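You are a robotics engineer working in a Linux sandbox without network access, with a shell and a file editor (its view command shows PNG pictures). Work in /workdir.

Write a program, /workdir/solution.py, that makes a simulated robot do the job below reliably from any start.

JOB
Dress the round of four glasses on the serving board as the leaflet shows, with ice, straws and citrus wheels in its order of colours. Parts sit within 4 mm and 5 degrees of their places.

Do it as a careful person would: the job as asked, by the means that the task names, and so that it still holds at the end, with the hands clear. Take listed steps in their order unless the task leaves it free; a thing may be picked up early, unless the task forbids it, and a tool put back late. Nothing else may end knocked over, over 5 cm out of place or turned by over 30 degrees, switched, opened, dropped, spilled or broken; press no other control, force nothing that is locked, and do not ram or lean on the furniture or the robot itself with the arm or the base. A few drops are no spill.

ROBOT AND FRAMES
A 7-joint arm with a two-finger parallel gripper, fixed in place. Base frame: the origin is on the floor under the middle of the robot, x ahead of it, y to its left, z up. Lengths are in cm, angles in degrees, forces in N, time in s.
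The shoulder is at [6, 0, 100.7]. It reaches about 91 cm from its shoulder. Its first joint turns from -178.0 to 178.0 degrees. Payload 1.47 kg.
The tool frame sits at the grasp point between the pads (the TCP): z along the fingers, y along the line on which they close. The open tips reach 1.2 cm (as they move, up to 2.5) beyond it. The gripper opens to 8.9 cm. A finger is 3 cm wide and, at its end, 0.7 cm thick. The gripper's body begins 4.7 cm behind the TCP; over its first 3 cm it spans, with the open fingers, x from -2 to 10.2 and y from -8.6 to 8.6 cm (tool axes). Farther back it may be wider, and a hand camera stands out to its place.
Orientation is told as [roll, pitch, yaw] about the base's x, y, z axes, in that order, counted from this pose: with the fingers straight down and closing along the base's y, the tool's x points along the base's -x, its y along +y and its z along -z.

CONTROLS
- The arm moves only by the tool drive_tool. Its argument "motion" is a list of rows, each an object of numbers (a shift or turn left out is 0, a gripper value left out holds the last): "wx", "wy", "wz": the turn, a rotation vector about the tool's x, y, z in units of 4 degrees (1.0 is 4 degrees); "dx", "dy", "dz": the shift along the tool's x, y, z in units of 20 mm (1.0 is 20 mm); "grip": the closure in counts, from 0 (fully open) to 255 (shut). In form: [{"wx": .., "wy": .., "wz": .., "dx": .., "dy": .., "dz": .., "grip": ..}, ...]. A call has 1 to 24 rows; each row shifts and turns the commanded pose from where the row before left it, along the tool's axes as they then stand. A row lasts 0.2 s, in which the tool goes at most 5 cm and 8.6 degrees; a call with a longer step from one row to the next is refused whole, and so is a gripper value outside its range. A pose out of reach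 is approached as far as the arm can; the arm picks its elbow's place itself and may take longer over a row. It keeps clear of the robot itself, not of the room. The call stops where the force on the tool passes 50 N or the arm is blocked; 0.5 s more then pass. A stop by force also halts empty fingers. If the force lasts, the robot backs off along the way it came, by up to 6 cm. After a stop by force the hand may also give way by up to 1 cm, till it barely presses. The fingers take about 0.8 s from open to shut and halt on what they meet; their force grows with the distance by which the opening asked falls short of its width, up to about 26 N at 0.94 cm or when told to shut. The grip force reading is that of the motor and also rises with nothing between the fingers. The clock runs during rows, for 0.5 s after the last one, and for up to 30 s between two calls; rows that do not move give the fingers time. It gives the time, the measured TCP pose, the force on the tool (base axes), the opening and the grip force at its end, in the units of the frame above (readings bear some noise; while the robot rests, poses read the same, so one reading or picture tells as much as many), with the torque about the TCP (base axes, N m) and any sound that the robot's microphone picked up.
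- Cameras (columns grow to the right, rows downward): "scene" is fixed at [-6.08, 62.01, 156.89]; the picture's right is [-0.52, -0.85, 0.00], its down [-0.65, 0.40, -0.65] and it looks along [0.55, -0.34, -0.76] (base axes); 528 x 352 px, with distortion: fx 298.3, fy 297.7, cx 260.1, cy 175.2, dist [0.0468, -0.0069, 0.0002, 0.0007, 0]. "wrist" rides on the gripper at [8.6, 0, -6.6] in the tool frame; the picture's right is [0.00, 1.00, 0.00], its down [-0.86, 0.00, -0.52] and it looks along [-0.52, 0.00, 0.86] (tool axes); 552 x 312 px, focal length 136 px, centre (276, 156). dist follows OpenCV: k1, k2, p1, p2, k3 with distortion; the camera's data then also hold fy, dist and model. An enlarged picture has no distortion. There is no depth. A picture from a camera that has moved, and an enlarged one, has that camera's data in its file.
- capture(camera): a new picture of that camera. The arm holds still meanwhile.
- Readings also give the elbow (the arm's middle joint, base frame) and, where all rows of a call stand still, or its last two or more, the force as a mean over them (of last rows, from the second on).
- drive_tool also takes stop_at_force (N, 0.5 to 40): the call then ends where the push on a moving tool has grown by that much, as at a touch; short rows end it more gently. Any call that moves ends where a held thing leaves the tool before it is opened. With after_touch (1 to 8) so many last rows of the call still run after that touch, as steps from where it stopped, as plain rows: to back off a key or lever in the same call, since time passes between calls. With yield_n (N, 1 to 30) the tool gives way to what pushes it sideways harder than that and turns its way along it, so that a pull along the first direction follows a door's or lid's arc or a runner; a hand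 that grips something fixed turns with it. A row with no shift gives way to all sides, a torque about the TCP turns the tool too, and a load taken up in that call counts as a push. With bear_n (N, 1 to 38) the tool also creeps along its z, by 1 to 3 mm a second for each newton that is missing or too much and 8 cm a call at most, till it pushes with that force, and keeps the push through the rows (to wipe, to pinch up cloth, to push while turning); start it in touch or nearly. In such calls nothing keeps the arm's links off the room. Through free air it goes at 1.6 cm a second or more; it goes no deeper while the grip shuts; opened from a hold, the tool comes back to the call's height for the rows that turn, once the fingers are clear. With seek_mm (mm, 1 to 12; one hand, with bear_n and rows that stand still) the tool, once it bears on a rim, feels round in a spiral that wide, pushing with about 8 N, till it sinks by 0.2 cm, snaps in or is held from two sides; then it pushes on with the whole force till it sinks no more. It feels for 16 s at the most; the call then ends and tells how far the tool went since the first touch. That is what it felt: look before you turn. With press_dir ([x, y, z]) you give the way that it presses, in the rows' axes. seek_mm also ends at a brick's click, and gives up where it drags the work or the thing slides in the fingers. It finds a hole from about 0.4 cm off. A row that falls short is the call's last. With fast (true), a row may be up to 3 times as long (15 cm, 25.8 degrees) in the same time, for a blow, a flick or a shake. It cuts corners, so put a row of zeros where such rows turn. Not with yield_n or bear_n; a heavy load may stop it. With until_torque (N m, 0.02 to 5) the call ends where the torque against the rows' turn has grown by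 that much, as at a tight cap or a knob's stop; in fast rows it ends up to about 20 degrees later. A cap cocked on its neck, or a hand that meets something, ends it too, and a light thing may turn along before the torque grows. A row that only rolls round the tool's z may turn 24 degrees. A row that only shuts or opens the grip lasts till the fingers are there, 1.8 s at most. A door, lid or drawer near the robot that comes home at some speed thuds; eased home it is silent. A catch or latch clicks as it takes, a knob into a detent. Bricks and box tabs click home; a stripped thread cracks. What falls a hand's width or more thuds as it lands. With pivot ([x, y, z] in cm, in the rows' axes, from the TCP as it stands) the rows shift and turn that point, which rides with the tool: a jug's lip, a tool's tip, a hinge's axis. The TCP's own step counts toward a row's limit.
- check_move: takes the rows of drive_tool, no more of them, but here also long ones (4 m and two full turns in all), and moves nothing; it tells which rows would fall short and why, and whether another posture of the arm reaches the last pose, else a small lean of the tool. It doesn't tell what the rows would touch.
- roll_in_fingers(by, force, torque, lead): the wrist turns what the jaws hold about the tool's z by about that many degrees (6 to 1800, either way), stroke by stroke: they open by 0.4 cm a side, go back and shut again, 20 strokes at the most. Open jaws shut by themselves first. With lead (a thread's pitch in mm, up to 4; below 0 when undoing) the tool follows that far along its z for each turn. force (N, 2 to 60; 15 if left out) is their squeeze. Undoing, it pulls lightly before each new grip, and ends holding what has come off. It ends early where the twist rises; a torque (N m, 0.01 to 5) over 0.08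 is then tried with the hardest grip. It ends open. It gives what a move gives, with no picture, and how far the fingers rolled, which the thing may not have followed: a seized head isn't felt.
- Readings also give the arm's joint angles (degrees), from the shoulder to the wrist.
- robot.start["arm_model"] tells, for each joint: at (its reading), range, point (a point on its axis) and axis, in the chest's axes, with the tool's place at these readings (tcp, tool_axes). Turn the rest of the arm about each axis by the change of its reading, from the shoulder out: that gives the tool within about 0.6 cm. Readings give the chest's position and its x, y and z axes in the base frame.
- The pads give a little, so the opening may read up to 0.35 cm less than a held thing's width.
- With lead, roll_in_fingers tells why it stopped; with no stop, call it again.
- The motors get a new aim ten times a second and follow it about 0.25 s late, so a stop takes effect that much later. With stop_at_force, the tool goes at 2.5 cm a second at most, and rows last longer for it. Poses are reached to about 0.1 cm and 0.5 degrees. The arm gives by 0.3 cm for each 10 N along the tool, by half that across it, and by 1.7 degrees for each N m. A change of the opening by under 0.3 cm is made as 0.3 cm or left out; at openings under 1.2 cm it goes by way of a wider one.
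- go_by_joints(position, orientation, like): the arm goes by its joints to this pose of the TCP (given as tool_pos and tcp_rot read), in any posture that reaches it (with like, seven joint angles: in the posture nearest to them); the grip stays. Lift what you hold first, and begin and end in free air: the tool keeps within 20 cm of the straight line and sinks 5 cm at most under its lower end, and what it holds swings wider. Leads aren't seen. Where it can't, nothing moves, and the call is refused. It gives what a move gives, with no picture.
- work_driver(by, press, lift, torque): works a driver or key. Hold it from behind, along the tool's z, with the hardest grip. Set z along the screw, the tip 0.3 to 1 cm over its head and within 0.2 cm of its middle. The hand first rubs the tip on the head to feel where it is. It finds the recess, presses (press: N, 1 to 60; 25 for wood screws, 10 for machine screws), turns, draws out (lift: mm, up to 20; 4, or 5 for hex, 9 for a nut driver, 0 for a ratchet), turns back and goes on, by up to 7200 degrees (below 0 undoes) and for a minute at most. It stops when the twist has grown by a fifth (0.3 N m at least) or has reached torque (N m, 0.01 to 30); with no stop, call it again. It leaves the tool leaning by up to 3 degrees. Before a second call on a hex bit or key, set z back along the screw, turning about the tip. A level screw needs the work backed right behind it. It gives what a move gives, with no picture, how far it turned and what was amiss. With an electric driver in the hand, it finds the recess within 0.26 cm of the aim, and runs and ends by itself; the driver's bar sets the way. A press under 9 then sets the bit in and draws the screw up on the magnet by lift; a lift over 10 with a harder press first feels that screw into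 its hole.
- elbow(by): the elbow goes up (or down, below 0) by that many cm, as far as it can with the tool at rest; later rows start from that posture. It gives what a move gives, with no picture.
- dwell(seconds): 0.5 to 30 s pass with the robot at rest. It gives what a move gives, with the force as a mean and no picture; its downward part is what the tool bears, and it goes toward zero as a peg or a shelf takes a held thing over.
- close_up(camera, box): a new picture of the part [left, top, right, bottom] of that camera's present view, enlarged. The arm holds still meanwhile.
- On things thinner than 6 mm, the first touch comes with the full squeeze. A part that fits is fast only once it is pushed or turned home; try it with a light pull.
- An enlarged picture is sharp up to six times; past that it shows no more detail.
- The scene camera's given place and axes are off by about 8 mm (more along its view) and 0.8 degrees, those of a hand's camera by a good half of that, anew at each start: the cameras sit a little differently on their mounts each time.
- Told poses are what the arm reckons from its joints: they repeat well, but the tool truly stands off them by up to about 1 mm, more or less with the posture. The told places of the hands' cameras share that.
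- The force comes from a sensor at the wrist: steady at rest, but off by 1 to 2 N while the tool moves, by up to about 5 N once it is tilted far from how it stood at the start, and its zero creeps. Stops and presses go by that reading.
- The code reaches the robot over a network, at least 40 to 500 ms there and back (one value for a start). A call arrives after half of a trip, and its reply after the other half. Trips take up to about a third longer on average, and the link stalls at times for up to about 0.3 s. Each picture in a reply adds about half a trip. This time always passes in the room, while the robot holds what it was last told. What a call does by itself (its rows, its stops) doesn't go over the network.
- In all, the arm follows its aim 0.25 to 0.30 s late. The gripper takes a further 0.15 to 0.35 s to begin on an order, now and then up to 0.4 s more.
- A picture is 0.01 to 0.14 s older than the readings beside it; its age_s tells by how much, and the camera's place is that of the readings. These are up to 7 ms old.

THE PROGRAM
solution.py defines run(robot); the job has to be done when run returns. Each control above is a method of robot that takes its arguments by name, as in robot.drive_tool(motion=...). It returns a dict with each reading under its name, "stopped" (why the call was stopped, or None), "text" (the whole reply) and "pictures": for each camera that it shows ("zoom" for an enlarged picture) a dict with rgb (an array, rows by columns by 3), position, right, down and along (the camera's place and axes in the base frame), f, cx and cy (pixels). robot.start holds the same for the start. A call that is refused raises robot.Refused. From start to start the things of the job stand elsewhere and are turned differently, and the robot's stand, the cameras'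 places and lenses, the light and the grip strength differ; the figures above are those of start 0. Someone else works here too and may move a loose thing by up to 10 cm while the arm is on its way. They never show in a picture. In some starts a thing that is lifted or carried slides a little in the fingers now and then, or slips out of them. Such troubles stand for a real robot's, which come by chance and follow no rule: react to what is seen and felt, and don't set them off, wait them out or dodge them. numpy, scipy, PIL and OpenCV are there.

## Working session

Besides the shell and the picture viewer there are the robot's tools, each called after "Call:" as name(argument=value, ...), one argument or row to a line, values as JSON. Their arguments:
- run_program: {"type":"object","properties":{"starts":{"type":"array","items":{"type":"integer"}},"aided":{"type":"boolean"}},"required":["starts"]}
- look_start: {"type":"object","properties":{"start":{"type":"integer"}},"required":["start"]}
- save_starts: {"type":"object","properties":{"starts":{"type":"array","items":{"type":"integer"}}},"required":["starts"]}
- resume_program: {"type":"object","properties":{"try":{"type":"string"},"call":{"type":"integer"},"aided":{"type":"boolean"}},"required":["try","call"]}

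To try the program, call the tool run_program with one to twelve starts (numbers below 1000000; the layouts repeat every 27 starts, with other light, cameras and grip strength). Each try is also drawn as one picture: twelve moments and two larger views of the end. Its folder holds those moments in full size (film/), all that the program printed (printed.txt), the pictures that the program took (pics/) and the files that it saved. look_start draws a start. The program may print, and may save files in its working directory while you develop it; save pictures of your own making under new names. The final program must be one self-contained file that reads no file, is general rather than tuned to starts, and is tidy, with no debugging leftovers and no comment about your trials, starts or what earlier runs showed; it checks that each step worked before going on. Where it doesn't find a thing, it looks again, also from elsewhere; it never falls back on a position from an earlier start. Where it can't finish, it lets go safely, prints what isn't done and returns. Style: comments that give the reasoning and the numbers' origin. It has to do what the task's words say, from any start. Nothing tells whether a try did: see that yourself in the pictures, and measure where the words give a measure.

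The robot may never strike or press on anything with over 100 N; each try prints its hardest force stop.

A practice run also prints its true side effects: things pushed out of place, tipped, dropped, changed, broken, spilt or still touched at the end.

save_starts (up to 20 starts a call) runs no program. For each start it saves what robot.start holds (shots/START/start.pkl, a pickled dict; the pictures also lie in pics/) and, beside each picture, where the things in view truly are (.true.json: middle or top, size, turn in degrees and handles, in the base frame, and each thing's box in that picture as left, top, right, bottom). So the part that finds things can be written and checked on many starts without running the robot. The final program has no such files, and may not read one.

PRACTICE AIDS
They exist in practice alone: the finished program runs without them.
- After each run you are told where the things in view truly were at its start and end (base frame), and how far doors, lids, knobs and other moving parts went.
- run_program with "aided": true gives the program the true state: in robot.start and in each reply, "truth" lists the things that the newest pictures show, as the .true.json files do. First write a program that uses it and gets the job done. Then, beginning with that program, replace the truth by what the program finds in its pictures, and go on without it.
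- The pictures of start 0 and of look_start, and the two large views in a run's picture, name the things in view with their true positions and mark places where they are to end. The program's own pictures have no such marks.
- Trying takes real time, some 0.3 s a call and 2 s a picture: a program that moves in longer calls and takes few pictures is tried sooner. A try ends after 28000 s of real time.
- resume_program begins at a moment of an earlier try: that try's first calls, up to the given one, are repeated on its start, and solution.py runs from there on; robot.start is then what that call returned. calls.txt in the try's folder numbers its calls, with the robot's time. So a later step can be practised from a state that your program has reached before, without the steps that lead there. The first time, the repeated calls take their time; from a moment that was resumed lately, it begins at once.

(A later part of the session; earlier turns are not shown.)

```bash
cd /workdir && cat src/a_head.py src/j_job.py
```

```text
"""Dress a round of four highball glasses on the serving board, as the leaflet shows.

The steps follow the leaflet: glasses into the recesses, an ice block into each glass, a straw
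behind each block, the citrus wheels onto the rims.  Everything is measured with the wrist camera,
whose mounting error is first calibrated on the board.  Each part is measured where it stands, again
in the fingers, and again where it was put; what is off is put right before the next step.

Lengths are in cm and angles in degrees.  The board's frame has x along the row of recesses, to the
right for someone who faces the brass plate, and y away from the plate.
"""
import itertools
from collections import namedtuple

import cv2
import numpy as np
from scipy.spatial.transform import Rotation

# ---------------------------------------------------------------------------------------------
# The things of the job (sizes measured on the parts)
# ---------------------------------------------------------------------------------------------
TABLE_GUESS = 74.0          # usual table height; only the first guess for the calibration
MAT = 0.6                   # thickness of the bar mat, on which glasses and ice may stand
BOARD = np.array([35.0, 9.1, 2.2])
RECESS_R, RECESS_DEPTH, PITCH = 2.9, 1.0, 8.5
GLASS_R, GLASS_H, GLASS_FLOOR = 2.75, 13.5, 1.2
RIM_R = 2.65                # middle line of the 2 mm wall
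ICE_W, ICE_H, ICE_ROUNDING = 2.8, 8.8, 0.2
STRAW_R, STRAW_H = 0.35, 19.0
WHEEL_R, WHEEL_T = 2.4, 0.7
WHEEL_HANG = 0.6            # a wheel's middle hangs this far under the edge that carries it
LEAFLET = np.array([42.2, 30.3])
LEAFLET_SLOPE, LEAFLET_FOOT = 60.3, 0.4

# Hues as angles in the plane of log(red / green) and log(green / blue): on the parts, and in print.
HUES = {"green": 134.0, "yellow": 85.0, "orange": 59.0, "blue": -131.0}
STRAW_INKS = {"green": 128.0, "yellow": 58.0, "orange": 12.0, "blue": -95.0}
WHEEL_INKS = {"green": 101.0, "yellow": 81.0, "orange": 52.0, None: None}

# Places, from the leaflet's view from above, scaled by the board's length; (x, y) from the middle
# of each recess.
ICE_AT = np.array([0.0, -0.1])
STRAW_AT = np.array([0.0, 1.95])
WHEEL_AT = np.array([2.62, 0.0])

OPEN = 8.88                 # the gripper at 0 counts; it is shut at 255
UP = np.array([0.0, 0.0, 1.0])

# How each kind of part is held.
#   width: of the part;  opening, release: of the fingers as they come and go
#   tender: it bears only a light grip
#   depth: how far the pads reach over it, and so also how far it can slide and still be held
#   lift: what frees it from its seat;  lean: that of the fingers at which the camera sees it best
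Grip = namedtuple("Grip", "width opening release tender depth lift lean")
GRIPS = {
    "glass": Grip(5.5, 8.0, 7.0, False, 4.8, 4.0, 25),
    "ice": Grip(2.8, 4.8, 4.2, False, 1.1, 4.0, 5),
    "straw": Grip(0.7, 2.6, 1.4, True, 2.6, 7.0, 15),
    "wheel": Grip(0.7, 2.6, 1.5, True, 1.7, 4.5, 10),
}


class Trouble(Exception):
    """A step did not work out; the text says what was seen or felt."""


# ---------------------------------------------------------------------------------------------
# Geometry
# ---------------------------------------------------------------------------------------------
def unit(v):
    return v / np.maximum(np.linalg.norm(v, axis=-1, keepdims=True), 1e-9)


def heading(angle):
    """The level unit vector at this angle from the base's x."""
    a = np.radians(angle)
    return np.stack([np.cos(a), np.sin(a), np.zeros_like(a)], -1)


def bearing(v):
    return np.degrees(np.arctan2(v[..., 1], v[..., 0]))


def wrap(angle, period=360.0):
    return (angle + period / 2) % period - period / 2


def at_height(point, z):
    return np.array([point[0], point[1], z], float)


def apart(a, b):
    """Distance seen from above."""
    return float(np.hypot(a[0] - b[0], a[1] - b[1]))


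def turn(rotvec):
    """Rotation matrix for a rotation vector in degrees."""
    return cv2.Rodrigues(np.radians(np.asarray(rotvec, float)))[0]


def turn_of(matrix):
    return Rotation.from_matrix(matrix).as_rotvec(degrees=True)


def angle_between(a, b):
    return float(np.degrees(np.arccos(np.clip(unit(a) @ unit(b), -1, 1))))


def swing(a, b):
    """The shortest rotation that takes direction a to direction b."""
    return turn(unit(np.cross(a, b)) * angle_between(a, b))


class Pose:
    """A place p and axes R (columns); a @ b chains poses, a(points) maps points outwards."""

    def __init__(self, p, R=None):
        self.p = np.array(p, float)
        self.R = np.eye(3) if R is None else R

    def __matmul__(self, other):
        return Pose(self(other.p), self.R @ other.R)

    def __call__(self, points):
        return np.asarray(points, float) @ self.R.T + self.p

    def inverse(self):
        return Pose(-self.R.T @ self.p, self.R.T)

    def shifted(self, by):
        return Pose(self.p + by, self.R)

    def lifted_to(self, z):
        return Pose(at_height(self.p, z), self.R)

    def nudged(self, x):
        """Moved by x[:3] and turned by x[3:6] (degrees), both along its own axes."""
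        return self @ Pose(x[:3], turn(x[3:6]))

    @property
    def axis(self):
        return self.R[:, 2]

    @property
    def yaw(self):
        return float(bearing(self.R[:, 0]))

    @property
    def tilt(self):
        return angle_between(self.axis, UP)


def upright(point, yaw=0.0):
    return Pose(point, turn(UP * yaw))


# ---------------------------------------------------------------------------------------------
# The job
# ---------------------------------------------------------------------------------------------
STEPS = ("glass", "ice", "straw", "wheel")
GLASS_DEPTH = GLASS_H - GLASS_FLOOR
SLIT = WHEEL_R + WHEEL_HANG
# What is accepted: the job's 4 mm and 5 degrees, less what the measurement may be out by.
NEAR_ENOUGH, STRAIGHT_ENOUGH = 0.28, 3.5


class Missing(Trouble):
    """A part is not to be seen in the place where it was put."""


class Job:
    """Dresses the round.  `round[index]` holds, by kind, the parts that are in that place."""

    def __init__(self, robot):
        self.room = Room()
        self.arm = Arm(robot, self.room)
        self.finder, self.hand = Finder(self.arm), Hand(self.arm)
        self.round = [{} for _ in range(4)]
        self.colours = {"glass": [None] * 4, "ice": [None] * 4}

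    @property
    def board(self):
        return self.finder.board.pose

    def place(self, kind, index):
        """Where a part belongs.  All but the glass go by the glass's rim, as it was last measured."""
        seat = upright(self.board([recess_x(index), 0, GLASS_H - RECESS_DEPTH]), self.board.yaw)
        if kind == "glass":
            return seat
        at = {"ice": [*ICE_AT, ICE_H - GLASS_DEPTH], "straw": [*STRAW_AT, STRAW_H - GLASS_DEPTH],
              "wheel": [*WHEEL_AT, -WHEEL_HANG]}[kind]
        return upright(at_height(self.round[index]["glass"].pose.p, seat.p[2]), seat.yaw) @ Pose(at)

    def goals(self, kind, index):
        """The ways in which a part may be turned in its place, each with a cost."""
        place, angles = self.place(kind, index), np.arange(0, 360, 180 if kind == "wheel" else 15)
        costs = np.zeros(len(angles))
        if kind == "ice":
            # The fingers don't fit into the glass beside the block, so it is let go over the rim.
            place = place.lifted_to(self.place("glass", index).p[2] + 2.5)
            costs = (angles % 90 != 0) * 0.8 + np.abs(wrap(angles, 90)) / 100
        if kind == "straw":
            # Fingers that close along the board hold the straw upright where it has no support.
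            costs = 0.6 * np.abs(np.cos(np.radians(angles)))
        return [(cost, place.nudged([0, 0, 0, 0, 0, angle])) for cost, angle in zip(costs, angles)]

    def bring(self, kind, index, height):
        """Bring a part to that height over its place, and measure it there.  Returns its yaw."""
        if not self.arm.held:
            self.hand.pick(self.finder.locate(kind, self.colours[kind][index]), self.goals(kind, index))
        yaw = self.hand.carry(self.goals(kind, index), height).yaw
        self.hand.regard()
        return yaw

    def enter(self, thing, index):
        thing.served, self.round[index][thing.kind] = True, thing

    def let_go(self, index):
        self.enter(self.arm.held, index)
        self.hand.release()

    def take_back(self, kind, index):
        """Lift a part out of its place, to put it there anew."""
        lift = {"glass": RECESS_DEPTH, "straw": GLASS_DEPTH, "wheel": SLIT}[kind] + 1.5
        self.hand.pick(self.round[index][kind], self.goals(kind, index), lift)
        self.round[index].pop(kind).served = False

    def find_rim(self, index, views=None):
        """Measure where a glass's rim is.

        Without views, this is done from where the hand hovers, so that the camera's error cancels.
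        """
        glass = self.round[index]["glass"]
        views = views or [self.arm.picture(glass.pose.p, 4)]
        spread = [0.5, 0.5, 0.2 if len(views) > 1 else 0.02, 0.02, 0.02, 0]
        pose, support = refit(views, glass, spread, 0.6 * views[0].pixels_per_cm(glass.pose.p))
        if support < 0.35:
            self.finder.follow_board()
            raise Trouble("the glass is not where it was")
        glass.pose = upright(pose.p)

    # ----- glasses -----
    def put_glass(self, index):
        arm, hand, hover = self.arm, self.hand, RECESS_DEPTH + GRIPS["glass"].depth + 1.2
        yaw = self.bring("glass", index, hover)
        if not self.finder.board_stands(arm.picture(self.board([recess_x(index), 0, 0]), 11)):
            self.finder.follow_board()
            yaw = self.bring("glass", index, hover)
        seat = upright(self.place("glass", index).p, yaw)
        # The recess leaves about 2 mm all round.  A foot that lands on its edge tries again nearby.
        for offset in 0 * UP, *circle(0.2, 4)[0], *circle(0.35, 8)[0]:
            if hand.lower(seat.shifted(offset), RECESS_DEPTH + 0.8, 0.6, 4) < RECESS_DEPTH / 2:
                return self.let_go(index)
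            arm.slide(arm.pose.shifted(UP * 0.7))
        raise Trouble("the glass would not go into its recess")

    def glass_is_right(self, index):
        glass, place = self.round[index]["glass"], self.place("glass", index)
        views = self.arm.look_twice(place.p, 5, place.p[2] + 18, 6, 2)
        pose, support = refit(views, glass, [1, 1, 1, 8, 8, 0], 20)
        if support < 0.45:
            raise Missing("the glass is not in its recess")
        # A foot on the recess's edge tilts the glass by 10 degrees, which takes the rim 2 cm aside.
        seated = np.linalg.norm(pose.p - place.p) < 0.55
        glass.pose = upright(pose.p) if seated else pose
        return seated

    # ----- ice -----
    def put_ice(self, index):
        hand, hover = self.hand, ICE_H + 1
        yaw = self.bring("ice", index, hover)
        self.find_rim(index)
        rim = self.place("glass", index).p[2]
        goal = upright(at_height(self.place("ice", index).p, rim), yaw)
        # The lowest corner of the pads stops 3 mm short of the rim.
        lowest = hand.tool_for(goal)(pad_points(self.arm.width))[:, 2].min()
        goal = goal.shifted(UP * (rim + 0.3 - lowest))
        if hand.lower(goal, rim + hover - goal.p[2], 0.0) > 0.4:
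            self.arm.slide(hand.tool_for(goal.lifted_to(rim + hover)))
            raise Trouble("the ice block met the rim")
        self.let_go(index)
        self.round[index]["ice"].pose = goal.lifted_to(self.place("ice", index).p[2])

    def ice_is_right(self, index):
        ice, rim = self.round[index]["ice"], self.place("glass", index).p
        views = self.arm.look_twice(rim - 1.5 * UP, 4, rim[2] + 17, 4)
        self.find_rim(index, views)
        place = self.place("ice", index)
        pose, support = spot_ice_in(views, at_height(rim, place.p[2]))
        if mean_support(support) < 0.4:
            # Clear ice in clear glass is faint, so the fingers will have to feel for it.
            ice.pose = place
            return False
        ice.pose = pose
        # The straw needs the gap behind the block, so the block has to be nearer than the rest.
        return apart(pose.p, place.p) < 0.17 and abs(wrap(place.yaw - pose.yaw, 90)) < 2.2

    def nudge_ice(self, index):
        """Set the shut fingertips on the block, and slide and turn it by friction."""
        arm, ice, place = self.arm, self.round[index]["ice"], self.place("ice", index)
        top, twist = at_height(ice.pose.p, place.p[2]), wrap(place.yaw - ice.pose.yaw, 90)
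        mending = upright(place.p, twist) @ Pose(-top)
        # Halfway between the block's middle and its place, the fingers keep clear of the wall.
        tcp = (top + place.p) / 2 + UP * fingertip(0)
        tools = [Pose(tcp, tool_axes(arm.outward(top) + side - twist / 2, 0)) for side in range(-90, 91, 15)]
        costs = arm.judge(tools, 0, [ice]) + 0.05 * np.linspace(-1, 1, len(tools)) ** 2
        tool = tools[int(np.argmin(costs))]
        arm.grip(0)
        arm.travel(tool.shifted(UP * 6))
        if arm.slide(tool.shifted(UP * 0.6), touch=3.5, step=0.5):
            raise Trouble("the fingers met something over the ice block")
        if not arm.slide(tool.shifted(-UP * 0.6), touch=2, step=0.1):
            raise Missing("the fingers felt no ice block in the glass")
        # The arm gives 0.3 cm for 10 N, so 0.15 cm more adds about 5 N.
        arm.slide(arm.pose.shifted(-UP * 0.15))
        arm.slide(mending @ arm.pose, step=0.05, turning=1.5)
        arm.slide(arm.pose.shifted(UP * 6), step=1.0)
        ice.pose = upright(place.p, ice.pose.yaw + twist)

    # ----- straws -----
    def put_straw(self, index):
        """Stand the straw on the glass's floor.  It stays up only if it leans by less than 2 degrees."""
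        arm, hand, hover = self.arm, self.hand, GLASS_DEPTH + GRIPS["straw"].depth + 1
        yaw = self.bring("straw", index, hover)
        self.find_rim(index)
        on_ice = upright(self.place("ice", index).p + STRAW_H * UP, yaw)
        arm.slide(hand.tool_for(on_ice).shifted(UP * (hover - ICE_H)))
        met = hand.meets(on_ice.shifted(UP * 1.2))
        if not met:
            hand.gauge(on_ice)
            goal = upright(self.place("straw", index).p, yaw)
            # The gap behind the ice leaves about 2 mm either way.
            met = any(hand.meets(goal.shifted(UP * height)) for height in (ICE_H + 1, ICE_H - 1, 0.6))
        if met:
            arm.slide(arm.pose.lifted_to(hand.tool_for(on_ice).p[2] + hover - ICE_H))
            raise Trouble("the straw met the rim or the ice")
        arm.slide(hand.tool_for(goal).shifted(UP * 0.1), step=0.2)
        self.let_go(index)

    def look_at_garnish(self, index):
        rim = self.place("glass", index).p
        views = self.arm.look_twice(rim + 2 * UP, 7, rim[2] + 23, 6, 6)
        self.find_rim(index, views)
        return views

    def straw_is_right(self, index, views=None):
        views = views or self.look_at_garnish(index)
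        straw, rim = self.round[index]["straw"], self.round[index]["glass"].pose.p
        place = self.place("straw", index)
        # A straw that has fallen over leans on the inside of the rim.
        guesses = [place]
        for top in spot_tinted(views, around(rim, 7), straw.colour, place.p[2] - np.array([0.8, 1.6]), 0.25):
            rest = rim + unit((top - rim) * [1, 1, 0]) * (RIM_R - 0.1 - STRAW_R)
            guesses.append(Pose(top + 1.4 * unit(top - rest), swing(UP, top - rest)))
        pose, support = best_fit(fit_straw(views, guess, straw.colour, [0.7, 0.7, 0.3, 3, 3], 12)
                                 for guess in guesses)
        if mean_support(support) < 0.45:
            raise Missing("the straw can't be made out in the glass")
        straw.pose = pose
        # One that leans by more than it can stand rests on the wall or the ice, and may yet slide off.
        return pose.tilt < 2.3 and apart(straw.middle, place.p) < NEAR_ENOUGH

    # ----- wheels -----
    def put_wheel(self, index):
        """Let the wheel go just short of its seat; a push on the rim would rock the straw over."""
        arm, hand = self.arm, self.hand
        yaw = self.bring("wheel", index, 9)
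        self.find_rim(index)
        goal = upright(self.place("wheel", index).p + 0.2 * UP, yaw)
        # The slit is 4 mm wide, and 9 mm at its mouth.
        for offset in 0, 0.25, -0.25, 0.5, -0.5:
            if hand.lower(goal.shifted(offset * self.board.R[:, 0]), SLIT + 1, 0.0) < 1.0:
                return self.let_go(index)
            arm.slide(arm.pose.lifted_to(hand.tool_for(goal).p[2] + SLIT + 1))
        raise Trouble("the wheel's slit would not go over the rim")

    def wheel_is_right(self, index, views=None):
        views = views or self.look_at_garnish(index)
        wheel, place = self.round[index]["wheel"], self.place("wheel", index)
        pose, support = best_fit(
            fit_wheel(views, place.nudged([0, 0, 0, 0, 0, angle]), wheel.colour, [0.4, 0.6, 0.4, 3, 10], 12)
            for angle in (0, -12, 12))
        if mean_support(support) < 0.4:
            raise Missing("the wheel can't be made out on the rim")
        wheel.pose = pose
        return (np.linalg.norm(pose.p - place.p) < NEAR_ENOUGH
                and angle_between(pose.R[:, 1], place.R[:, 1]) < STRAIGHT_ENOUGH)

    # ----- the whole -----
    def serve(self, kind, index):
        """Put a part in its place, see that it sits right, and mend it if not.  Tells if that worked."""
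        put, is_right = {"glass": (self.put_glass, self.glass_is_right),
                         "ice": (self.put_ice, self.ice_is_right),
                         "straw": (self.put_straw, self.straw_is_right),
                         "wheel": (self.put_wheel, self.wheel_is_right)}[kind]
        missed = 0
        for attempt in range(10):
            self.arm.attempt = attempt
            try:
                if kind not in self.round[index]:
                    put(index)
                if is_right(index):
                    return True
                self.nudge_ice(index) if kind == "ice" else self.take_back(kind, index)
            except Trouble as trouble:
                print(f"Glass {index + 1}: {trouble}.")
                missed += isinstance(trouble, Missing)
                if missed == 2:
                    # It has been looked for twice, so it counts as loose again.
                    self.round[index].pop(kind).served, missed = False, 0
                self.recover(trouble, index)
                if isinstance(trouble, Hopeless):
                    break
        self.hand.put_back()
        return False

    def recover(self, trouble, index):
        """Get the hand clear after a trouble.  A part that has slipped is expected under the hand."""
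        arm, lost = self.arm, isinstance(trouble, Slipped) and self.hand.lose()
        if lost and apart(lost.middle, self.place(lost.kind, index).p) < 2:
            lost.pose = upright(self.place(lost.kind, index).p, lost.pose.yaw)
            self.enter(lost, index)
        try:
            if not arm.held and arm.width < OPEN - 1:
                arm.grip(arm.width + 0.8)
            arm.slide(arm.pose.shifted(UP * 6), touch=10)
            if lost and not lost.served:
                self.finder.search_round(lost)
        except Trouble as further:
            print(f"While backing off: {further}.")

    def wanted(self):
        """All the parts of the round, in the order of the leaflet's steps."""
        return [(kind, index) for kind in STEPS for index in range(4)
                if kind != "wheel" or self.colours[kind][index]]

    def review(self):
        """Look the garnish over once more, for hanging a wheel may rock a straw.  Returns what is off."""
        off = []
        for index, parts in enumerate(self.round):
            checks = [(kind, check) for kind, check in (("straw", self.straw_is_right),
                                                        ("wheel", self.wheel_is_right)) if kind in parts]
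            try:
                views = checks and self.look_at_garnish(index)
                off += [(kind, index) for kind, check in checks if not check(index, views)]
            except Trouble:
                off += [(kind, index) for kind, _ in checks]
        return off

    def run(self):
        self.finder.find_board()
        self.colours["straw"], self.colours["wheel"] = self.finder.read(self.finder.survey())
        undone = set()
        for kind, index in self.wanted():
            if ("glass", index) in undone or not self.serve(kind, index):
                undone.add((kind, index))
        for attempt in range(4):
            off = [part for part in self.review() if part not in undone]
            if not off:
                break
            undone.update(part for part in off if attempt == 3 or not self.serve(*part))
        for kind, index in self.wanted():
            if (kind, index) in undone:
                print(f"Not done: the {kind} of place {index + 1}.")
        if not undone:
            print("The round is dressed.")
        self.arm.look(self.board.p + 10 * UP, 12, self.board.p + 45 * UP)


def run(robot):
    try:
        Job(robot).run()
    except Trouble as trouble:
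        print(f"The round is not dressed: {trouble}.")
```

```bash
cd /workdir && cat src/h_find.py src/i_hand.py
```

```text
# ---------------------------------------------------------------------------------------------
# Finding the things
# ---------------------------------------------------------------------------------------------
# Scores above which a spotted part is surely one, and below which it surely is none.
SURE = {"glass": 0.21, "ice": 0.58, "straw": 0.5, "wheel": 0.45}
HOPELESS = {"glass": 0.1, "ice": 0.35, "straw": 0.3, "wheel": 0.25}
STAND_STRAW_TOP, STAND_WHEEL = 19.8, 4.4    # heights over the table in the garnish stand
PARTS = ([("glass", None), ("ice", None)] + [("straw", colour) for colour in STRAW_INKS]
         + [("wheel", colour) for colour in WHEEL_INKS if colour])


class Hopeless(Trouble):
    """A part has been looked for all over the table, in vain."""


def is_sure(thing):
    return thing.score > SURE[thing.kind]


def number(kind, colour):
    """How many such parts there are."""
    return 4 if kind in ("glass", "ice") and colour is None else 1


def refit(views, thing, spread, reach):
    """Fit a thing anew; `spread` has three shifts and three turns.  Returns pose and support."""
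    if thing.kind == "glass":
        pose, support = fit_glass(views, thing.pose, spread[:5], reach)
    elif thing.kind == "ice":
        pose, support = fit_ice(views, thing.pose, spread, reach)
    elif thing.kind == "straw":
        pose, support = fit_straw(views, thing.pose, thing.colour, spread[:5], reach)
    else:
        pose, support = fit_wheel(views, thing.pose, thing.colour, [*spread[:4], spread[5]], reach)
    return pose, mean_support(support)


class Finder:
    """Fills the room with the board, the leaflet and the loose parts, and measures them."""

    def __init__(self, arm):
        self.arm, self.room = arm, arm.room
        self.board = None
        self.leads = {part: [] for part in PARTS}   # what may be a part, besides those in the room
        self.mistakes = []      # what was taken for a part, but wasn't there on a closer look
        self.sweeps = 0

    def sweep(self, middle, span=65):
        """Overlapping pictures of all that is in reach; each sweep looks from other places."""
        arm, table, views = self.arm, self.room.table, []
        shift = (0.0, 0.5, 0.25)[self.sweeps % 3]
        self.sweeps += 1
        for camera_r, point_r, step, way in (58, 70, 19, 1), (35, 38, 30, -1):
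            for angle in np.arange(-span + shift * step, span + 1, step)[::way]:
                out = heading(middle + angle)
                views.append(arm.look(at_height(arm.shoulder + point_r * out, table + 8), 21,
                                      at_height(arm.shoulder + camera_r * out, table + 47)))
        return views

    def find_board(self):
        """Find the board, calibrate the camera on it, and see which side has the brass plate."""
        arm, top = self.arm, TABLE_GUESS + BOARD[2]
        everywhere = around(arm.shoulder, 85)
        score, board = spot_board([View(arm.robot.start["pictures"]["scene"])], everywhere, top)
        # The arm starts with its camera turned inwards and its last joint near the limit.
        out = arm.outward(board.p if score > 0.4 else arm.pose.p)
        arm.slide(arm.pose.lifted_to(top + 36))
        arm.travel(Pose(at_height(arm.shoulder + 42 * heading(out), top + 36), tool_axes(out, 0)))
        if score <= 0.4:
            scene = View(arm.call("capture", camera="scene")["pictures"]["scene"])
            score, board = spot_board([scene], everywhere, top)
        if score <= 0.4:
            score, board = spot_board(self.sweep(0, 130), everywhere, top)
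        if score <= 0.4:
            raise Trouble("the serving board was not found")
        if board.R[:, 1] @ (board.p - arm.shoulder) < 0:
            board = upright(board.p, board.yaw + 180)
        for _ in range(3):
            # Seen with the hand turned in different ways, the board tells the camera's error from its own.
            views = [arm.look(board.p, 15, board([x, y, 36]), board.yaw + 90 + twist)
                     for x, y, twist in ((-22, -6, -60), (-12, -2, -75), (0, -16, 0), (0, 0, 0), (0, 13, 0),
                                         (12, -2, 75), (22, -6, 60))]
            board = respot_board(views, board)
            board, mount, support = fit_board(views, board, arm.mount, (20, 14, 10, 7, 4, 2, 2))
            if mean_support(support) > 0.55 and np.nanmin(support) > 0.3:
                break
        else:
            raise Trouble("the serving board could not be measured")
        arm.mount = mount
        for view in views:
            view.camera = view.told.nudged(arm.mount)
        self.room.table = board.p[2] - BOARD[2]
        self.ahead = board      # the board's frame with y away from the robot
        self.table_top = Area(board, (-62, 55), (-42, 42))
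        sides = [board, upright(board.p, board.yaw + 180)]
        for attempt in range(3):
            contrasts = [plate_contrast(views, side) for side in sides]
            if max(contrasts) > max(0.05, 2 * min(contrasts)):
                break
            views = [arm.look(side([0, -BOARD[1] / 2, -1]), 7, side([6 * attempt - 6, -20, 36])) for side in sides]
        self.board = self.room.add("board", sides[int(np.argmax(contrasts))])

    def board_stands(self, view):
        """Whether this picture shows the board where it is known to be."""
        pose, _, support = fit_board([view], self.board.pose, reaches=(8, 4, 2, 2))
        return mean_support(support) > 0.28 and apart(pose.p, self.board.pose.p) < 0.4

    def follow_board(self):
        """Measure the board anew, in case someone has moved it, and with it all that it carries."""
        old = self.board.pose
        views = self.arm.look_twice(old.p, 24, self.room.table + 48, 10)
        pose, support = best_fit(fit_board(views, guess)[::2] for guess in (old, respot_board(views, old)))
        if mean_support(support) > 0.25 and apart(pose.p, old.p) > 0.25:
            for thing in self.room.things:
                if thing.served or thing is self.board:
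                    thing.pose = pose @ old.inverse() @ thing.pose

    def survey(self):
        """Look over the table for the first time: the leaflet, and all the parts."""
        views, leaflet = [], None
        for _ in range(3):
            views += self.sweep(self.arm.outward(self.ahead.p) + 8)
            if leaflet is None:
                score, page = find_leaflet(views, Area(self.ahead, (-45, 45), (5, 50)), self.room.table)
                leaflet = self.room.add("leaflet", page) if score > 0.45 else None
            self.take_stock(views, self.table_top, PARTS)
            if leaflet and all(sum(map(is_sure, self.room.loose(*part))) == number(*part) for part in PARTS):
                break
        if leaflet is None:
            raise Trouble("the leaflet was not found")
        self.room.headroom = GLASS_H + MAT + 2
        return leaflet

    def read(self, leaflet):
        """The colours of straws and wheels, in the leaflet's order."""
        readings, panel = [], leaflet.pose([-2, 9, 0])
        for aside, up in (0, 22), (8, 26), (-8, 26):
            camera = panel + leaflet.pose.R[:, 0] * aside + 14 * leaflet.pose.axis * [1, 1, 0] + up * UP
            view = self.arm.look(panel, 6, camera)
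            readings.append(read_leaflet(view, leaflet.pose))
            if readings[-1][0] < 35:
                break
        else:
            print("The leaflet's colours were hard to tell; going by the clearest picture.")
        return min(readings, key=lambda reading: reading[0])[1:]

    def take_stock(self, views, area, parts):
        """Spot these parts in the area, and put the likeliest into the room."""
        table = self.room.table
        for kind, colour in parts:
            if kind == "glass":
                found = spot_glasses(views, area, table)
            elif kind == "ice":
                found = spot_ice(views, area, table)
            elif kind == "straw":
                found = [spot_straw(views, area, colour, table + STAND_STRAW_TOP)]
            else:
                found = [spot_wheel(views, area, colour, table + STAND_WHEEL)]
            leads = [lead for lead in self.room.loose(kind, colour) + self.leads[kind, colour]
                     if is_sure(lead) or not area.holds(lead.middle)]
            self.restock(kind, colour, leads + [Thing(kind, pose, colour, score) for score, pose in found
                                                if score > HOPELESS[kind]])

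    def restock(self, kind, colour, leads):
        """Take the best leads for true, until the room has as many such parts as there must be."""
        room, self.leads[kind, colour] = self.room, []
        room.things = [thing for thing in room.things if thing not in room.loose(kind, colour)]
        for lead in sorted(leads, key=lambda lead: -lead.score):
            # What misled before gets one more chance, if it now looks right.
            misled = sum(old.kind == kind and apart(old.middle, lead.middle) < 2 for old in self.mistakes)
            if misled > is_sure(lead) or not self.has_room(lead):
                continue
            known = sum((thing.kind, thing.colour) == (kind, colour) for thing in room.things)
            (room.things if known < number(kind, colour) else self.leads[kind, colour]).append(lead)

    def has_room(self, lead):
        """No two things share a place, and only what has fallen can be on the board."""
        if lead.lying:
            return all(thing.distance(lead.middle) > 0 for thing in self.room.things)
        return self.board.distance(at_height(lead.middle, self.room.table + 1)) > 0 and all(
            thing.distance(lead.middle) > 1 and apart(thing.middle, lead.middle) > 2.5
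            for thing in self.room.things)

    def locate(self, kind, colour):
        """A loose part of this kind, freshly measured.  One that is gone is looked for round about."""
        arm, swept = self.arm, 0
        for _ in range(10):
            known = self.room.loose(kind, colour)
            if not known and swept == 2:
                break
            if not known or (not any(map(is_sure, known)) and not swept):
                swept += 1
                self.take_stock(self.sweep(arm.outward(self.ahead.p) + 8), self.table_top, [(kind, colour)])
                continue
            thing = min(known, key=lambda thing: (not is_sure(thing), thing.lying,
                                                  apart(thing.middle, arm.shoulder)))
            if self.measure(thing):
                return thing
            self.mistakes.append(thing)
            self.search_round(thing)
        raise Hopeless(f"no {Thing(kind, Pose(UP), colour)} was found")

    def search_round(self, thing):
        """Look for a part that isn't where it was: moved by up to 10 cm, or fallen and rolled farther."""
        views = self.arm.look_twice(thing.middle, 19, self.room.table + 44, 10)
        thing.score = 0.0
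        self.take_stock(views, around(thing.middle, 19), [(thing.kind, thing.colour)])

    def measure(self, thing):
        """Measure a loose part from close by.  Tells whether it is there."""
        arm, table = self.arm, self.room.table
        if thing.kind == "glass":
            views = arm.look_twice(thing.pose.p, 5.5, table + 33, 7, 2)
            pose, support = refit(views, thing, [3, 3, 1, 15, 15, 0], 24)
            # A glass stands upright, or leans by 7 degrees or more with its foot on the mat's edge.
            if pose.tilt < 4:
                pose = upright(pose.p)
        elif thing.kind == "ice":
            views = arm.look_twice(thing.middle if thing.lying else thing.pose.p, 6 if thing.lying else 4.5,
                                   table + 31, 6, 3)
            spread = [0.3, 1, 1, 15, 0.1, 0.1] if thing.lying else [1, 1, 0.3, 0.1, 0.1, 15]
            guesses = [thing.pose.nudged([0, 0, 0, 0, 0, angle]) for angle in (0, -30, 30)]
            pose, support = best_fit(verify_ice(views, guess, spread, 12)
                                     for guess in guesses[:1 if thing.lying else 3])
            support = mean_support(support)
        elif thing.kind == "straw":
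            views = arm.look_twice(thing.pose([0, 0, -3]), 6, table + 39, 7, 7)
            pose, support = refit(views, thing, [1, 1, 0.5, 2, 2, 0], 14)
        else:
            views = arm.look_twice(thing.pose.p, 4.5, table + 30, 5, 2)
            pose, support = refit(views, thing, [1, 1, 0.2, 1, 0, 15], 12)
        if support > 0.5:
            thing.pose, thing.score = pose, 1.0
        return support > 0.5


# ---------------------------------------------------------------------------------------------
# Taking hold of parts
# ---------------------------------------------------------------------------------------------
IDLE = 0.45     # the grip force reads under this with nothing between fingers that are still apart


def pad_points(width):
    """Points of a pad's face, 3 by 2.2 cm, in the tool's middle plane."""
    x, z = np.meshgrid(np.linspace(-1.5, 1.5, 13), fingertip(width) - np.linspace(0, 2.2, 12))
    return np.stack([x, 0 * x, z], -1).reshape(-1, 3)


def bite(thing, lean):
    """The tool's pose in the part's frame, such that the pads lie centrally over its upper end."""
    grip, axes = GRIPS[thing.kind], tool_axes(0, lean)
    pad = pad_points(grip.width) @ axes.T
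    # A leaning pad touches with a corner only, and has to reach farther for the same hold.
    depth = grip.depth + 0.5 * abs(np.sin(np.radians(2 * lean))) * (thing.kind == "ice")
    edge = pad[:, 2].min() + depth
    top = thing.centre[2] + thing.half[2]
    return Pose(UP * top - at_height(pad[pad[:, 2] < edge].mean(0), edge), axes)


def way_out(thing):
    """The direction in which a part comes free."""
    return thing.pose.axis if thing.kind == "straw" and not thing.lying else UP


def hovering(thing, tool, gap):
    """Where the fingers are `gap` over a part.  Leaning far, they come from behind, which saves reach."""
    up = UP if thing.lying else thing.pose.axis
    behind = (tool.axis @ up) * up - tool.axis
    way = up + behind * np.interp(angle_between(-tool.axis, up), [35, 55], [0, 1]) * (not thing.lying)
    return tool.shifted(way * (GRIPS[thing.kind].depth + 2 * thing.lying + gap))


def equivalents(thing):
    """The part's frame, turned in all ways that leave the part the same; fingers close along y."""
    pose = thing.pose
    step = {"ice": 90, "wheel": 180}.get(thing.kind, 15)
    frames = [pose.nudged([0, 0, 0, 0, 0, angle]) for angle in range(0, 360, step)]
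    if not thing.lying:
        return frames
    if thing.kind != "glass":
        frames += [frame.nudged([0, 0, 2 * thing.centre[2], 180, 0, 0]) for frame in frames]
    return [frame for frame in frames if abs(frame.R[2, 1]) < 0.14]


class Hand:
    """Picks parts up, and keeps track of how they sit in the fingers."""

    def __init__(self, arm):
        self.arm, self.room = arm, arm.room
        self.origin = None      # where the held part was taken from, and how it was lifted out

    def put_costs(self, kind, goals, hold):
        """How hard it is to bring a part to each of the goals, which are pairs (cost, pose)."""
        tools = [goal @ hold for _, goal in goals]
        above = self.arm.posture([tool.shifted(UP * (14 if kind == "straw" else 4)) for tool in tools]).strain
        there = self.arm.judge(tools, GRIPS[kind].release)
        return np.array([cost for cost, _ in goals]) + np.maximum(there, above)

    def choose(self, thing, goals):
        """The part's frame and the tool's pose for the grasp that best suits both ends of the way."""
        grip, frames, options = GRIPS[thing.kind], equivalents(thing), []
        pad = pad_points(grip.width)
        ground = thing.middle[2] - thing.half[0] if thing.lying else self.room.table
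        for lean in range(-60, 90, 5) if thing.lying else range(-25, 70, 5):
            hold = bite(thing, lean)
            tools = [frame @ hold for frame in frames]
            tools = [tool.shifted(UP * max(0, ground + 0.35 - tool(pad)[:, 2].min())) for tool in tools]
            lifted = [tool.shifted(way_out(thing) * grip.lift) for tool in tools]
            before = [hovering(thing, tool, 1) for tool in tools]
            costs = np.max([self.arm.judge(poses, grip.opening, [thing]) for poses in (tools, lifted, before)], 0)
            costs += [0.1 * (self.arm.twist(tool) / 90) ** 2 for tool in tools]
            best = int(np.argmin(costs))
            liking = 0 if thing.lying else ((lean - grip.lean) / 60) ** 2
            options.append((costs[best] + self.put_costs(thing.kind, goals, hold).min() + liking,
                            frames[best], tools[best]))
        cost, frame, tool = min(options, key=lambda option: option[0])
        if cost > 6:
            raise Trouble(f"there is no room to take hold of the {thing}")
        return frame, tool

    def pick(self, thing, goals, lift=None):
        arm, grip = self.arm, GRIPS[thing.kind]
        thing.pose, tool = self.choose(thing, goals)
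        hold = thing.pose.inverse() @ tool
        arm.grip(grip.opening)
        arm.travel(hovering(thing, tool, 3))
        # A last look: the part may have been moved meanwhile, and this view is the grasp's own.
        view = arm.picture(thing.pose.p, 6 if thing.kind == "ice" else thing.half[0] + 1.5)
        spread = [0.02, 0.5, 0.5, 3, 0.02, 0.02] if thing.lying else [0.5, 0.5, 0.02, 0.02, 0.02, 3]
        if thing.kind == "straw":
            spread[3] = 1.0
        pose, support = refit([view], thing, spread, 0.7 * view.pixels_per_cm(thing.pose.p))
        if support < 0.4 or apart(pose.p, thing.pose.p) > 0.7:
            raise Trouble(f"the {thing} is no longer where it was measured")
        thing.pose = pose
        tool = pose @ hold
        arm.slide(hovering(thing, tool, 1))
        if arm.slide(tool, touch=4, step=0.4) and np.linalg.norm(arm.pose.p - tool.p) > 0.3:
            for side in -1, 1:
                self.room.add("bump", arm.pose @ Pose([0, side * (arm.width / 2 + 0.35), fingertip(arm.width)]))
            raise Trouble(f"the fingers met something on their way to the {thing}")
        self.close(grip)
        if arm.squeeze < 2 * IDLE or abs(arm.width - grip.width + 0.1) > 0.45:
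            raise Trouble(f"the fingers closed to {arm.width:.1f} cm, and not on the {thing}")
        # The pads have brought the part to their middle plane.
        grasp = arm.pose.inverse() @ pose
        arm.held, arm.grasp = thing, Pose(grasp.p * [1, 0, 1], grasp.R)
        self.origin = self.held_pose(), way_out(thing) * (lift or grip.lift)
        self.room.things.remove(thing)
        arm.slide(arm.pose.shifted(self.origin[1]), step=0.8)
        if thing.kind == "glass" and not thing.lying and self.regard() > grip.depth / 2:
            self.put_back()
            raise Trouble("the glass slid too far in the fingers to be carried")

    def close(self, grip):
        """Close the fingers on a part.

        Straws and fruit dent from 7 N on, and the jaws press with 20 N once they are asked for 1 mm
        less than is between them.  Asked for 0.7 mm less, they come to rest with anything from 0 to
        3 N, so they close anew until the hold is firm enough.
        """
        arm = self.arm
        arm.grip(grip.width - 0.07 if grip.tender else 0.0)
        for enough in [1.6] * 8 + [1.0] * 4:
            if arm.squeeze >= enough:
                break
            arm.grip(grip.opening)
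            arm.grip(grip.width - 0.07)

    def held_pose(self):
        return self.arm.pose @ self.arm.grasp

    def tool_for(self, goal):
        return goal @ self.arm.grasp.inverse()

    def carry(self, goals, height):
        """Bring the held part to `height` over the handiest of the goals, which is returned."""
        costs = self.put_costs(self.arm.held.kind, goals, self.arm.grasp.inverse())
        goal = goals[int(np.argmin(costs))][1]
        self.arm.travel(self.tool_for(goal).shifted(UP * height))
        return goal

    def regard(self, gauged=False):
        """Measure the part in the fingers, where it may have slid or swivelled between the pads.

        Returns how far it is from where it was thought to be.
        """
        arm, thing, pose = self.arm, self.arm.held, self.held_pose()
        length = {"ice": ICE_H, "straw": STRAW_H}.get(thing.kind, 0.0) + GRIPS[thing.kind].depth
        view = arm.picture(pose([[0, 0, 0], [0, 0, -length]]), 3.4 if thing.kind in ("glass", "wheel") else 2.2)
        if thing.kind == "glass":
            found, support = spot_held_glass(view, pose)
        elif thing.kind == "ice":
            found, support = fit_ice([view], pose, [0.01, 0.03, 0.3, 0.2, 3, 0.2], 12, whole=True)
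        elif thing.kind == "straw":
            found, support = spot_held_straw(view, pose, thing.colour, gauged)
        else:
            # The wheel is seen edge on, with only its front edge clear; that can tell a slide, no more.
            found, support = fit_wheel([view], pose, thing.colour, [0.01, 0.1, 1, 0.3, 0.3], 25)
            found = found if pose.p[2] - found.p[2] > 0.4 else pose
        if mean_support(support) < 0.3:
            raise (Slipped if arm.squeeze < IDLE else Trouble)(f"the {thing} can't be seen in the fingers")
        arm.grasp = arm.pose.inverse() @ found
        return np.linalg.norm(found.p - pose.p)

    def gauge(self, goal):
        """Set a straw's foot on a known surface.  Whatever its slide was, its height is then known."""
        self.lower(goal, 1.2, 0.9)
        pose = self.held_pose()
        self.arm.grasp = self.arm.pose.inverse() @ pose.shifted(pose.axis * (goal.p[2] - pose.p[2]))
        self.regard(gauged=True)
        self.arm.slide(self.arm.pose.shifted(UP * 1.0))

    def meets(self, goal):
        """Bring the held part to the goal, and tell whether it meets something on the way.

        In a light grip the part slides before the push suffices for a stop; but at rest the force
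        reads to 0.3 N, which shows even that.
        """
        before = self.arm.force[2]
        return self.arm.slide(self.tool_for(goal), touch=3.5, step=0.4) or self.arm.force[2] - before > 1.2

    def lower(self, goal, clear, beyond, force=2.0):
        """Lower the held part, feeling for a touch from `clear` cm over the goal to `beyond` under it.

        Returns how far over the goal it came to rest.  The last stretch is slow, as a stop takes
        effect a quarter of a second late; before that, the force reads up to 2 N wrong.
        """
        arm, tool = self.arm, self.tool_for(goal)
        arm.slide(tool.shifted(UP * clear))
        if not arm.slide(tool.shifted(UP * 0.5), touch=max(force, 3.5), step=0.3):
            arm.slide(tool.shifted(-UP * beyond), touch=force, step=0.1)
        return arm.pose.p[2] - tool.p[2]

    def release(self):
        """Let go, and draw the fingers off upwards."""
        arm, thing = self.arm, self.arm.held
        grip, thing.pose = GRIPS[thing.kind], self.held_pose()
        arm.held = None
        self.room.things.append(thing)
        arm.grip(grip.release)
        arm.slide(arm.pose.shifted(UP * (grip.depth + 2.5)), step=1.0)

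    def lose(self):
        """Note that the held part has slipped out: back into its seat, or else straight down."""
        thing, (origin, lift) = self.arm.held, self.origin
        thing.pose = self.held_pose()
        fall = thing.middle - origin(thing.centre)
        if np.linalg.norm(np.cross(fall, unit(lift))) < 1:
            thing.pose = origin
        else:
            thing.pose = thing.pose.shifted(-UP * fall[2])
        self.arm.held = None
        self.room.things.append(thing)
        return thing

    def put_back(self):
        """If a part is still held, set it down where it was taken from."""
        if not self.arm.held:
            return
        origin, lift = self.origin
        try:
            self.arm.travel(self.tool_for(origin).shifted(lift + UP * GRIPS[self.arm.held.kind].depth))
            self.arm.slide(self.tool_for(origin).shifted(lift), touch=3.5, step=0.3)
            self.arm.slide(self.tool_for(origin), touch=3.5, step=0.3)
            self.release()
        except Slipped:
            self.lose()
```

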